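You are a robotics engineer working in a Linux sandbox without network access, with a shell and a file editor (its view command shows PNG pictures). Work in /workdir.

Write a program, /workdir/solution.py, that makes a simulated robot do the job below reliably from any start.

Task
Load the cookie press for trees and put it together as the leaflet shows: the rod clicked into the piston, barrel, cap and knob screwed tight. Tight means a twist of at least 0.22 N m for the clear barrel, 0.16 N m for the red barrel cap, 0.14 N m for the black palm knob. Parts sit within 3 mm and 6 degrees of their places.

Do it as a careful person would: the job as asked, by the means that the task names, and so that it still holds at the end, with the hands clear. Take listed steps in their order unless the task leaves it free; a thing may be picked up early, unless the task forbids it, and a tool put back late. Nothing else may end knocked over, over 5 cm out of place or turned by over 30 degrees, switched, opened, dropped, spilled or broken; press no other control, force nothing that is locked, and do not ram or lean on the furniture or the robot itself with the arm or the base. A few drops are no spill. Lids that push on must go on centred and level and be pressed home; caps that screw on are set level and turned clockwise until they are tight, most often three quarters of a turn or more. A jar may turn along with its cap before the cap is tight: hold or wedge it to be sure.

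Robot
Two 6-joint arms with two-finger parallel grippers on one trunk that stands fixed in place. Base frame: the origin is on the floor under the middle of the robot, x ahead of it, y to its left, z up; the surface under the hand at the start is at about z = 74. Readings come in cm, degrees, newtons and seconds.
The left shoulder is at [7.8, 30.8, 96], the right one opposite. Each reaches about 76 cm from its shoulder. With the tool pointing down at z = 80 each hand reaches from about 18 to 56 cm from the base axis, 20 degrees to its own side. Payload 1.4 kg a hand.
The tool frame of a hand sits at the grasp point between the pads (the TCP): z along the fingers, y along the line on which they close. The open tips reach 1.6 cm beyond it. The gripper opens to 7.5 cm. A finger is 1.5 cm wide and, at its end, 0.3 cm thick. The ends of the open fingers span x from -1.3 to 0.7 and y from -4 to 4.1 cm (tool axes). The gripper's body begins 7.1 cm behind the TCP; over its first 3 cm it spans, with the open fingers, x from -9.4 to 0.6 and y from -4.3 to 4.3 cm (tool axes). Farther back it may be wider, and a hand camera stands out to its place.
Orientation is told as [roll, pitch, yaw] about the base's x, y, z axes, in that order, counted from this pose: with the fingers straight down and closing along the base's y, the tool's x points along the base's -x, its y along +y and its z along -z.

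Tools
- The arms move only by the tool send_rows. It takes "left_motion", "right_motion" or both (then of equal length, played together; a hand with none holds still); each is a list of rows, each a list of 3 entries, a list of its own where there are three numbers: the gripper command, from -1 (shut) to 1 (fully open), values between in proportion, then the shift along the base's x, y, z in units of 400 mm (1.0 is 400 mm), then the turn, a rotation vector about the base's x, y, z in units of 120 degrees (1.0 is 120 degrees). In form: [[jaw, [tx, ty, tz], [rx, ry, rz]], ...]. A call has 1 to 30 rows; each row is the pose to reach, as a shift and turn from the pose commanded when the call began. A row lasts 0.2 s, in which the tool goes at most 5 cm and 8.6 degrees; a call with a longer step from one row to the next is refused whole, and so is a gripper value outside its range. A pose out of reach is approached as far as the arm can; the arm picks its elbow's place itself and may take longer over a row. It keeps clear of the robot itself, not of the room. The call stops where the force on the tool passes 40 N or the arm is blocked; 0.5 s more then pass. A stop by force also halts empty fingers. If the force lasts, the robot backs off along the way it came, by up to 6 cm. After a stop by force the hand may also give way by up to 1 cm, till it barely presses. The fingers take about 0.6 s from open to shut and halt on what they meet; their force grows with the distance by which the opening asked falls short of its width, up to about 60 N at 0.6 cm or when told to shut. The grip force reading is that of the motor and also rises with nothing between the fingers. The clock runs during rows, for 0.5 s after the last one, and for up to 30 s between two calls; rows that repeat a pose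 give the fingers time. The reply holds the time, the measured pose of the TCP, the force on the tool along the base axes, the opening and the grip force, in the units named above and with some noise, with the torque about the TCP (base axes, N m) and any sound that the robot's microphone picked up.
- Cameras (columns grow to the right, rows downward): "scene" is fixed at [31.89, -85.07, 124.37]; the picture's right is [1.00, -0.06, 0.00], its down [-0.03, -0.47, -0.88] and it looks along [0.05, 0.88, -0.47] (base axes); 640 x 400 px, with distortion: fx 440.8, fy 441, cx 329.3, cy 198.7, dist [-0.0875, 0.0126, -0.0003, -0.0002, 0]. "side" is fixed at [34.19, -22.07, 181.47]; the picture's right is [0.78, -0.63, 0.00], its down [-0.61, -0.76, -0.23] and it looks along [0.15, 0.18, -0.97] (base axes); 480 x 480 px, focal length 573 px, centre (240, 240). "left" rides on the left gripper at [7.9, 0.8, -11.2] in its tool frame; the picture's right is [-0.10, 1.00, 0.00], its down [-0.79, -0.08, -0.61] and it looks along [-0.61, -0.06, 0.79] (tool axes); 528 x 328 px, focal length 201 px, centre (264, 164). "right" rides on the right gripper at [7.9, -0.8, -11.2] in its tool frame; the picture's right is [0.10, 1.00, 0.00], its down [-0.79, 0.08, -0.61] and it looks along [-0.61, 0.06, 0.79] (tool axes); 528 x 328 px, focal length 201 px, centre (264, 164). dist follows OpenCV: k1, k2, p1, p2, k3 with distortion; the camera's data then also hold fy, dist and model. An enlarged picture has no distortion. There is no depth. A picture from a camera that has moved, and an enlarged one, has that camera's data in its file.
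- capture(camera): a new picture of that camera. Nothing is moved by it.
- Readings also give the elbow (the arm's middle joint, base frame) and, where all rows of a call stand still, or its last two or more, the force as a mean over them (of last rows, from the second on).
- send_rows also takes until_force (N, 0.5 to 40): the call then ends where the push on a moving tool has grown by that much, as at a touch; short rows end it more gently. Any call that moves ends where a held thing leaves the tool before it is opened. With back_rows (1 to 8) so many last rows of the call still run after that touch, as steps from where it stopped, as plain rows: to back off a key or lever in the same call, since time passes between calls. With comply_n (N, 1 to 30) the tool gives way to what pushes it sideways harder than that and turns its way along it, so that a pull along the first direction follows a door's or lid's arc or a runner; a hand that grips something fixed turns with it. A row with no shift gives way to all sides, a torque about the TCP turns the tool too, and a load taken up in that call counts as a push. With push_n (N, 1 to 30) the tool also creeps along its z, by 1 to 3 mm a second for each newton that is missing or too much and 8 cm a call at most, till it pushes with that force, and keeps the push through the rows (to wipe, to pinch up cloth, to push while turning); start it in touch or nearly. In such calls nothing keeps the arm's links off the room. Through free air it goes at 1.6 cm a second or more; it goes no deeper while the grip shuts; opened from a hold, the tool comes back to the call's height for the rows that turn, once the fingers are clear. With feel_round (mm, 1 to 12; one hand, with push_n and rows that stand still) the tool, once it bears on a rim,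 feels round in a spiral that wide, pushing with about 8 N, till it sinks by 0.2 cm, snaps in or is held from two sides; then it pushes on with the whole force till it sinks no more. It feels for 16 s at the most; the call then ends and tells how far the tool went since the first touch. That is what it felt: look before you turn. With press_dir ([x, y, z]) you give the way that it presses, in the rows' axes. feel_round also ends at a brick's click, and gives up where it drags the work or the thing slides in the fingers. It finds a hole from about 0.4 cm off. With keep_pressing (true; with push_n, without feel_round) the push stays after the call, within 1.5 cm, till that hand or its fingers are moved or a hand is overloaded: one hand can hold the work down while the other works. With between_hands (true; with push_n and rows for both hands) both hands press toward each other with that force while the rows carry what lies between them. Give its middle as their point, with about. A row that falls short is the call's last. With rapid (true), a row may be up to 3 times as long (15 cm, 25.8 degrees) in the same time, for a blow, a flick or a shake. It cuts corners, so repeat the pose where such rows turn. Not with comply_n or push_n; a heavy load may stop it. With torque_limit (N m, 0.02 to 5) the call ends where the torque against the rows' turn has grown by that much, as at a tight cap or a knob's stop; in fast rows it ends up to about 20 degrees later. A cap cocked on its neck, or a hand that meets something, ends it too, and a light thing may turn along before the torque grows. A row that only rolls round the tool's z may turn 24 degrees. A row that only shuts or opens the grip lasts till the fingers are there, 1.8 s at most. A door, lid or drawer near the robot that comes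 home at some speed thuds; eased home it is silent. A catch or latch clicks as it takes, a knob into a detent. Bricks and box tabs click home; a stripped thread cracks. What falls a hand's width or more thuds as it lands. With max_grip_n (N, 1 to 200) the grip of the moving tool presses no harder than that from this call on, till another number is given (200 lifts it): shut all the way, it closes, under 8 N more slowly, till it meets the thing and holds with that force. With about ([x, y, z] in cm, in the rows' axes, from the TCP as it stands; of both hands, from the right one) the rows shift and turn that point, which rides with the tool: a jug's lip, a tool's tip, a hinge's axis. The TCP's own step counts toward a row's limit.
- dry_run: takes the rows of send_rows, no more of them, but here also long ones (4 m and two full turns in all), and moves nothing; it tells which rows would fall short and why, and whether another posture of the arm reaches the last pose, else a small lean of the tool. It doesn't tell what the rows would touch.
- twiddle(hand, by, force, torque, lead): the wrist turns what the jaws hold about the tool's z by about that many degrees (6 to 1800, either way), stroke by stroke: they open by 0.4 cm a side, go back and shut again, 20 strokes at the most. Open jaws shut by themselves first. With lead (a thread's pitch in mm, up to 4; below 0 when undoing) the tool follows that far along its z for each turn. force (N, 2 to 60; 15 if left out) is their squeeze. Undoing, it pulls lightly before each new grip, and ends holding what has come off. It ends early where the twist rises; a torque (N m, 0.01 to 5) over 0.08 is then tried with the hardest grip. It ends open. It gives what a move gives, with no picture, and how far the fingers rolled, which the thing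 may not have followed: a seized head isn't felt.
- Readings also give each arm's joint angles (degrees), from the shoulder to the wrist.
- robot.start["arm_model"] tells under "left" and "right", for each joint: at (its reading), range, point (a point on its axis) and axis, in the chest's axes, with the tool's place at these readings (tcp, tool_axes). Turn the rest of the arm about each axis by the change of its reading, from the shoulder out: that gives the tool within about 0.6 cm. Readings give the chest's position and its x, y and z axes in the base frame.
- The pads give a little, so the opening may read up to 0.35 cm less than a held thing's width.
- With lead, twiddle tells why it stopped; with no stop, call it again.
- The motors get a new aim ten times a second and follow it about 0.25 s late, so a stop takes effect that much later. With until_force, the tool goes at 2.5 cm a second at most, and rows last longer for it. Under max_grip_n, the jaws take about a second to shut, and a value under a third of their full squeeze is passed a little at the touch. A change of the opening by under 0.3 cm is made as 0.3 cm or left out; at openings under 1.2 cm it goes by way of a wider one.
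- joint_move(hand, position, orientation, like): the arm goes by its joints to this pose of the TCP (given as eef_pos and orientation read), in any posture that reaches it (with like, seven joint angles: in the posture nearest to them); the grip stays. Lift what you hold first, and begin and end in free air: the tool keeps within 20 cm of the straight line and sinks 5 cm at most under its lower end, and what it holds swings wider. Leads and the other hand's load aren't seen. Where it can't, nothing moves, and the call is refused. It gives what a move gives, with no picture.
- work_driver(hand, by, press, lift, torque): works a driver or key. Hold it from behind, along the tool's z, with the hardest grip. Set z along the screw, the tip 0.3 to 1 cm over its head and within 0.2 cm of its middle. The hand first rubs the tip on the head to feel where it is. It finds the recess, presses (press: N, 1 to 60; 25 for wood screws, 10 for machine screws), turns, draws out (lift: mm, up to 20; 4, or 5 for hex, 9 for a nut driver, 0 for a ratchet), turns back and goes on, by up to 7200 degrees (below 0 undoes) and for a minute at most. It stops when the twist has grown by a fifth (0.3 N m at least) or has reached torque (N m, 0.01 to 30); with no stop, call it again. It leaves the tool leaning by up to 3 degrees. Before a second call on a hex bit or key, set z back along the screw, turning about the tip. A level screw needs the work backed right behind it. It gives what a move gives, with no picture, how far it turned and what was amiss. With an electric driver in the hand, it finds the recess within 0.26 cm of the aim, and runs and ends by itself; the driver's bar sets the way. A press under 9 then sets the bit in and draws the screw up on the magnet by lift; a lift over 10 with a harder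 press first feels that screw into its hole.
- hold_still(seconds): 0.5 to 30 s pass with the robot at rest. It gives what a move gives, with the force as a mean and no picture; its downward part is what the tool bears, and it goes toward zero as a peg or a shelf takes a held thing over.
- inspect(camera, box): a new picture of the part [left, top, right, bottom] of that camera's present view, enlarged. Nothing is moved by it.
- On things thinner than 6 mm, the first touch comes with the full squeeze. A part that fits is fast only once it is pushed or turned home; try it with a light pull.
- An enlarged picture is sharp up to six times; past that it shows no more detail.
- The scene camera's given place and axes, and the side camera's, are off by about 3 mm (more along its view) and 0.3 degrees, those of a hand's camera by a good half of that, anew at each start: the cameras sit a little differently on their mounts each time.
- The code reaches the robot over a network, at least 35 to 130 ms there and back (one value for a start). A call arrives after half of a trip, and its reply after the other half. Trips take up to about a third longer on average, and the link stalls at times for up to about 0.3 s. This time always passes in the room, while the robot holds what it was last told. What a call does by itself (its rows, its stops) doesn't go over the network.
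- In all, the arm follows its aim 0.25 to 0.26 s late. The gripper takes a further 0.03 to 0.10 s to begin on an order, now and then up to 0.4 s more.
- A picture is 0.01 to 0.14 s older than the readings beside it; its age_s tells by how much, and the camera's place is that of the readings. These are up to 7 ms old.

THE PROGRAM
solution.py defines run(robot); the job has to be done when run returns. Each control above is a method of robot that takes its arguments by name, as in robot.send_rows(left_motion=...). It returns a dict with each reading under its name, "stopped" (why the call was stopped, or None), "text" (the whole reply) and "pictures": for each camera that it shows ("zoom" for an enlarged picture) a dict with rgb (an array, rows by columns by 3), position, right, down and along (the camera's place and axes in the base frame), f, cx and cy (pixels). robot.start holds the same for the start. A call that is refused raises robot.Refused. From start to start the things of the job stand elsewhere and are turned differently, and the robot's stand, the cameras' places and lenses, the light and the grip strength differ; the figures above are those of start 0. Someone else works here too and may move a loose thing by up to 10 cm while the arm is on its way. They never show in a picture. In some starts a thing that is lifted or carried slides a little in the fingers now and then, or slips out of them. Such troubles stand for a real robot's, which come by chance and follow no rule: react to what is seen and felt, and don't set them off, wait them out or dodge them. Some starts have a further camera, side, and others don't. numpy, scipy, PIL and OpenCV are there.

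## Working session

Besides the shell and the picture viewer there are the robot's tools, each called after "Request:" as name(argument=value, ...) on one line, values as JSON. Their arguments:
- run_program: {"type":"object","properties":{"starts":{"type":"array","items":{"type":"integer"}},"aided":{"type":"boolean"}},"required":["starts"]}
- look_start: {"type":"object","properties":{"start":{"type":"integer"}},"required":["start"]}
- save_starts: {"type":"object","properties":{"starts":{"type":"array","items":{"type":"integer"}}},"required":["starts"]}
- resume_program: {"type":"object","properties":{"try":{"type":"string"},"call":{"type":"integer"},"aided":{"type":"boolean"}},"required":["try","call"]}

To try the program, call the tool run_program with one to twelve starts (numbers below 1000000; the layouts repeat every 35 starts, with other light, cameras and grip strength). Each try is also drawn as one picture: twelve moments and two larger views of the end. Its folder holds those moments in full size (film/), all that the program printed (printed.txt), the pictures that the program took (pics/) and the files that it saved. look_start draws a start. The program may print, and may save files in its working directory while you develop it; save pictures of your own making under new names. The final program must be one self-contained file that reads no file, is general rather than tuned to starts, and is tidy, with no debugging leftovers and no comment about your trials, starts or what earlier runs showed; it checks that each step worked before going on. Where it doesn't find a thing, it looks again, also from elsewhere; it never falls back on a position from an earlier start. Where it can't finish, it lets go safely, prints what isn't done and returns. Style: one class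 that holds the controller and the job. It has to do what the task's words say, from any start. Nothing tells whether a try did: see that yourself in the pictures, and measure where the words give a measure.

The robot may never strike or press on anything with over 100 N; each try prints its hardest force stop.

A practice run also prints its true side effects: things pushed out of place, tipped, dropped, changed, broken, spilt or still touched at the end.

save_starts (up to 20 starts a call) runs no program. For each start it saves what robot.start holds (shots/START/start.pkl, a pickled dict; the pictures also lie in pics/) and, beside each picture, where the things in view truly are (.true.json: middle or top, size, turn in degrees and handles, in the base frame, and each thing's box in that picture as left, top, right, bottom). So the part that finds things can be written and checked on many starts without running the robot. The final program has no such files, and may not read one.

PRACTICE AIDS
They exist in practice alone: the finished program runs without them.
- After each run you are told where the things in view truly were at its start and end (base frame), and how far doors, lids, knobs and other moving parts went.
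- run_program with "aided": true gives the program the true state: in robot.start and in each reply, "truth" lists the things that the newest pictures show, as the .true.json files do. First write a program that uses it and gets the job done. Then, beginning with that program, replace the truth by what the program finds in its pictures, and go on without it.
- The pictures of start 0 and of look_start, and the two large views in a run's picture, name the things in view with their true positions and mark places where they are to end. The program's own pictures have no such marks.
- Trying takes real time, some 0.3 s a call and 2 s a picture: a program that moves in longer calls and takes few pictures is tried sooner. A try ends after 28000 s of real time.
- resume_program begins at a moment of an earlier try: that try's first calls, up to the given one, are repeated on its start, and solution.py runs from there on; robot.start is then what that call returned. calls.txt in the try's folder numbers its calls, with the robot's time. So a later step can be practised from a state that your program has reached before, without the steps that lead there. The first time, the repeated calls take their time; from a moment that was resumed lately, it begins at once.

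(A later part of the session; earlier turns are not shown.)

Request:
run_program(starts=[90,91,92,93,94])

```text
start 90: the program ran to its end; ended at 1022 s after 778 calls; force stops 0; side effects: none; picture: runs/058_start90/film.png
truly, at the start (base frame, cm): foot ring middle [59.5, 11.5, 75.3], turned 35.0 degrees; green tree disc middle [34.0, 36.0, 76.3], turned -90.0 degrees; dough log middle [26.4, 39.1, 77.8], turned -76.0 degrees; white piston middle [48.4, 30.0, 75.1], turned 76.0 degrees; orange stop collar middle [37.6, -30.2, 75.2], turned -103.0 degrees; clear barrel middle [44.9, 15.9, 76.6], turned -166.0 degrees; steel rod middle [50.0, -7.0, 80.1], turned -90.0 degrees; red barrel cap middle [40.1, 6.3, 75.0], turned -118.0 degrees; black palm knob middle [44.6, -16.0, 75.4], turned 128.0 degrees; pink heart disc middle [34.0, 27.5, 76.3], turned -90.0 degrees; yellow star disc middle [34.0, 44.5, 76.3], turned -90.0 degrees
truly, at the end (base frame, cm): foot ring middle [28.3, -1.4, 75.3], turned -65.0 degrees; dough log middle [28.3, -1.3, 79.3], turned 177.0 degrees; white piston middle [28.3, -1.4, 84.2], turned -6.0 degrees; orange stop collar middle [28.3, -1.4, 87.6], turned -50.0 degrees; clear barrel middle [28.3, -1.4, 80.5], turned 19.0 degrees; steel rod middle [28.3, -1.4, 89.4], turned -94.0 degrees; red barrel cap middle [28.3, -1.4, 85.4], turned 128.0 degrees; black palm knob middle [28.3, -1.4, 95.2], turned 153.0 degrees; yellow star disc middle [34.0, 44.5, 76.3], turned -90.0 degrees; pink heart disc middle [34.0, 27.5, 76.3], turned -90.0 degrees; white coaster middle [49.0, 40.0, 74.3], turned -90.0 degrees
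Trouble with 'screw the barrel tight': the barrel is the wrong way up
The cookie press is ready.

start 91: the program ran to its end; ended at 1166 s after 862 calls; force stops 0; side effects: none; picture: runs/058_start91/film.png
truly, at the start (base frame, cm): foot ring middle [34.8, -23.4, 75.3], turned -135.0 degrees; green tree disc middle [63.5, 22.3, 76.3], turned -136.0 degrees; dough log middle [68.2, 2.0, 77.8], turned -30.0 degrees; white piston middle [32.8, -3.2, 75.1], turned 156.0 degrees; orange stop collar middle [40.9, 8.7, 75.2], turned 6.0 degrees; clear barrel middle [54.4, 24.9, 76.6], turned -97.0 degrees; steel rod middle [44.5, -19.1, 80.1], turned -135.0 degrees; red barrel cap middle [54.6, 6.7, 75.0], turned -54.0 degrees; black palm knob middle [51.2, -22.7, 75.4], turned 42.0 degrees; leaflet middle [66.2, -33.2, 87.3], turned -139.0 degrees; pink heart disc middle [57.6, 16.6, 76.3], turned -135.0 degrees
truly, at the end (base frame, cm): foot ring middle [31.1, 5.7, 75.3], turned -136.0 degrees; green tree disc middle [31.1, 5.6, 75.3], turned 139.0 degrees; dough log middle [31.1, 5.5, 79.3], turned -28.0 degrees; white piston middle [31.1, 5.6, 84.2], turned 132.0 degrees; orange stop collar middle [31.1, 5.7, 87.6], turned -8.0 degrees; clear barrel middle [31.1, 5.7, 80.5], turned -4.0 degrees; steel rod middle [31.1, 5.7, 89.4], turned -126.0 degrees; red barrel cap middle [31.1, 5.7, 85.4], turned -86.0 degrees; black palm knob middle [31.2, 5.7, 95.2], turned 75.0 degrees
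Trouble with 'stand the foot ring up': the ring has been moved
Trouble with 'stand the foot ring up': the ring has been moved
Trouble with 'screw the barrel tight': the barrel is the wrong way up
The cookie press is ready.

start 92: the program ran to its end; ended at 1069 s after 794 calls; force stops 0; side effects: none; picture: runs/058_start92/film.png
truly, at the start (base frame, cm): foot ring middle [22.0, -3.3, 75.3], turned 173.0 degrees; green tree disc middle [29.4, 20.7, 76.3], turned -90.0 degrees; dough log middle [53.9, 20.6, 77.8], turned -19.0 degrees; white piston middle [55.7, -6.8, 75.1], turned 72.0 degrees; orange stop collar middle [45.9, -42.1, 75.2], turned 164.0 degrees; clear barrel middle [41.2, 6.3, 76.6], turned 162.0 degrees; steel rod middle [45.0, -22.0, 80.1], turned -90.0 degrees; red barrel cap middle [25.7, -25.3, 75.0], turned -117.0 degrees; black palm knob middle [38.6, -23.0, 75.4], turned -148.0 degrees; pink heart disc middle [29.0, 12.5, 76.3], turned -90.0 degrees; yellow star disc middle [29.0, 29.5, 76.3], turned -90.0 degrees; white coaster middle [44.0, 25.0, 74.3], turned -90.0 degrees
truly, at the end (base frame, cm): foot ring middle [30.7, -5.9, 75.3], turned 22.0 degrees; green tree disc middle [30.6, -5.9, 75.3], turned 173.0 degrees; dough log middle [30.5, -5.8, 79.3], turned -91.0 degrees; white piston middle [30.7, -6.0, 84.2], turned 65.0 degrees; orange stop collar middle [30.7, -5.9, 87.6], turned -130.0 degrees; clear barrel middle [30.7, -5.9, 80.5], turned 173.0 degrees; steel rod middle [30.7, -6.0, 89.4], turned -126.0 degrees; red barrel cap middle [30.7, -5.9, 85.4], turned -3.0 degrees; black palm knob middle [30.7, -6.0, 95.2], turned -125.0 degrees; yellow star disc middle [29.0, 29.5, 76.3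], turned -90.0 degrees; white coaster middle [44.0, 25.0, 74.3], turned -90.0 degrees; pink heart disc middle [29.0, 12.5, 76.3], turned -90.0 degrees
Trouble with 'click the rod into the piston': the rod does not go in
The cookie press is ready.

start 93: the program ran to its end; ended at 944 s after 705 calls; force stops 0; side effects: none; picture: runs/058_start93/film.png
truly, at the start (base frame, cm): foot ring middle [53.0, 10.1, 75.3], turned -69.0 degrees; green tree disc middle [39.0, 26.0, 76.3], turned -90.0 degrees; dough log middle [51.9, 20.4, 77.8], turned 30.0 degrees; white piston middle [33.3, -26.9, 75.1], turned 158.0 degrees; orange stop collar middle [53.4, -26.2, 75.2], turned 93.0 degrees; clear barrel middle [41.2, -6.5, 76.6], turned -12.0 degrees; steel rod middle [55.0, -17.0, 80.1], turned -90.0 degrees; red barrel cap middle [39.2, 4.1, 75.0], turned -88.0 degrees; black palm knob middle [57.6, -1.3, 75.4], turned -159.0 degrees; pink heart disc middle [39.0, 17.5, 76.3], turned -90.0 degrees; yellow star disc middle [39.0, 34.5, 76.3], turned -90.0 degrees; white coaster middle [54.0, 30.0, 74.3], turned -90.0 degrees
truly, at the end (base frame, cm): foot ring middle [28.9, 0.7, 75.3], turned -155.0 degrees; green tree disc middle [28.9, 0.7, 75.3], turned 169.0 degrees; dough log middle [28.9, 0.7, 79.3], turned -31.0 degrees; white piston middle [28.9, 0.7, 84.2], turned 169.0 degrees; orange stop collar middle [29.0, 0.7, 87.6], turned 149.0 degrees; clear barrel middle [28.9, 0.7, 80.5], turned 175.0 degrees; steel rod middle [28.9, 0.7, 89.4], turned -83.0 degrees; red barrel cap middle [28.9, 0.7, 85.4], turned -67.0 degrees; black palm knob middle [28.9, 0.7, 95.2], turned -153.0 degrees; yellow star disc middle [39.0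, 34.5, 76.3], turned -90.0 degrees; pink heart disc middle [39.0, 17.5, 76.3], turned -90.0 degrees; white coaster middle [54.0, 30.0, 74.3], turned -90.0 degrees
The cookie press is ready.

start 94: the program ran to its end; ended at 1183 s after 1036 calls; force stops 0; side effects: none; picture: runs/058_start94/film.png
truly, at the start (base frame, cm): foot ring middle [31.8, -9.8, 75.3], turned 78.0 degrees; green tree disc middle [29.0, 25.5, 76.3], turned -90.0 degrees; dough log middle [51.9, 1.7, 77.8], turned -115.0 degrees; white piston middle [30.4, 7.7, 75.1], turned -3.0 degrees; orange stop collar middle [19.5, -22.2, 75.2], turned -90.0 degrees; clear barrel middle [22.3, -4.1, 76.6], turned -109.0 degrees; steel rod middle [45.0, -17.0, 80.1], turned -90.0 degrees; red barrel cap middle [31.6, -24.1, 75.0], turned -51.0 degrees; black palm knob middle [44.4, 4.0, 75.4], turned -169.0 degrees; pink heart disc middle [29.0, 17.5, 76.3], turned -90.0 degrees; yellow star disc middle [29.0, 34.5, 76.3], turned -90.0 degrees; white coaster middle [44.0, 30.0, 74.3], turned -90.0 degrees
truly, at the end (base frame, cm): foot ring middle [33.4, -7.3, 75.3], turned 32.0 degrees; green tree disc middle [33.4, -7.3, 75.3], turned -90.0 degrees; dough log middle [33.4, -7.1, 79.3], turned -156.0 degrees; white piston middle [33.4, -7.3, 84.2], turned -51.0 degrees; orange stop collar middle [33.4, -7.3, 87.6], turned -165.0 degrees; clear barrel middle [33.4, -7.3, 80.5], turned 180.0 degrees; steel rod middle [33.4, -7.3, 89.4], turned -100.0 degrees; red barrel cap middle [33.4, -7.3, 85.4], turned 77.0 degrees; black palm knob middle [33.4, -7.3, 95.2], turned -166.0 degrees; yellow star disc middle [29.0, 34.5, 76.3], turned -90.0 degrees; pink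 heart disc middle [29.0, 17.5, 76.3], turned -90.0 degrees; white coaster middle [44.0, 30.0, 74.3], turned -90.0 degrees
Trouble with 'lay the tree disc into the ring': the disc does not go in
Trouble with 'screw the barrel tight': the barrel is the wrong way up
The cookie press is ready.
```

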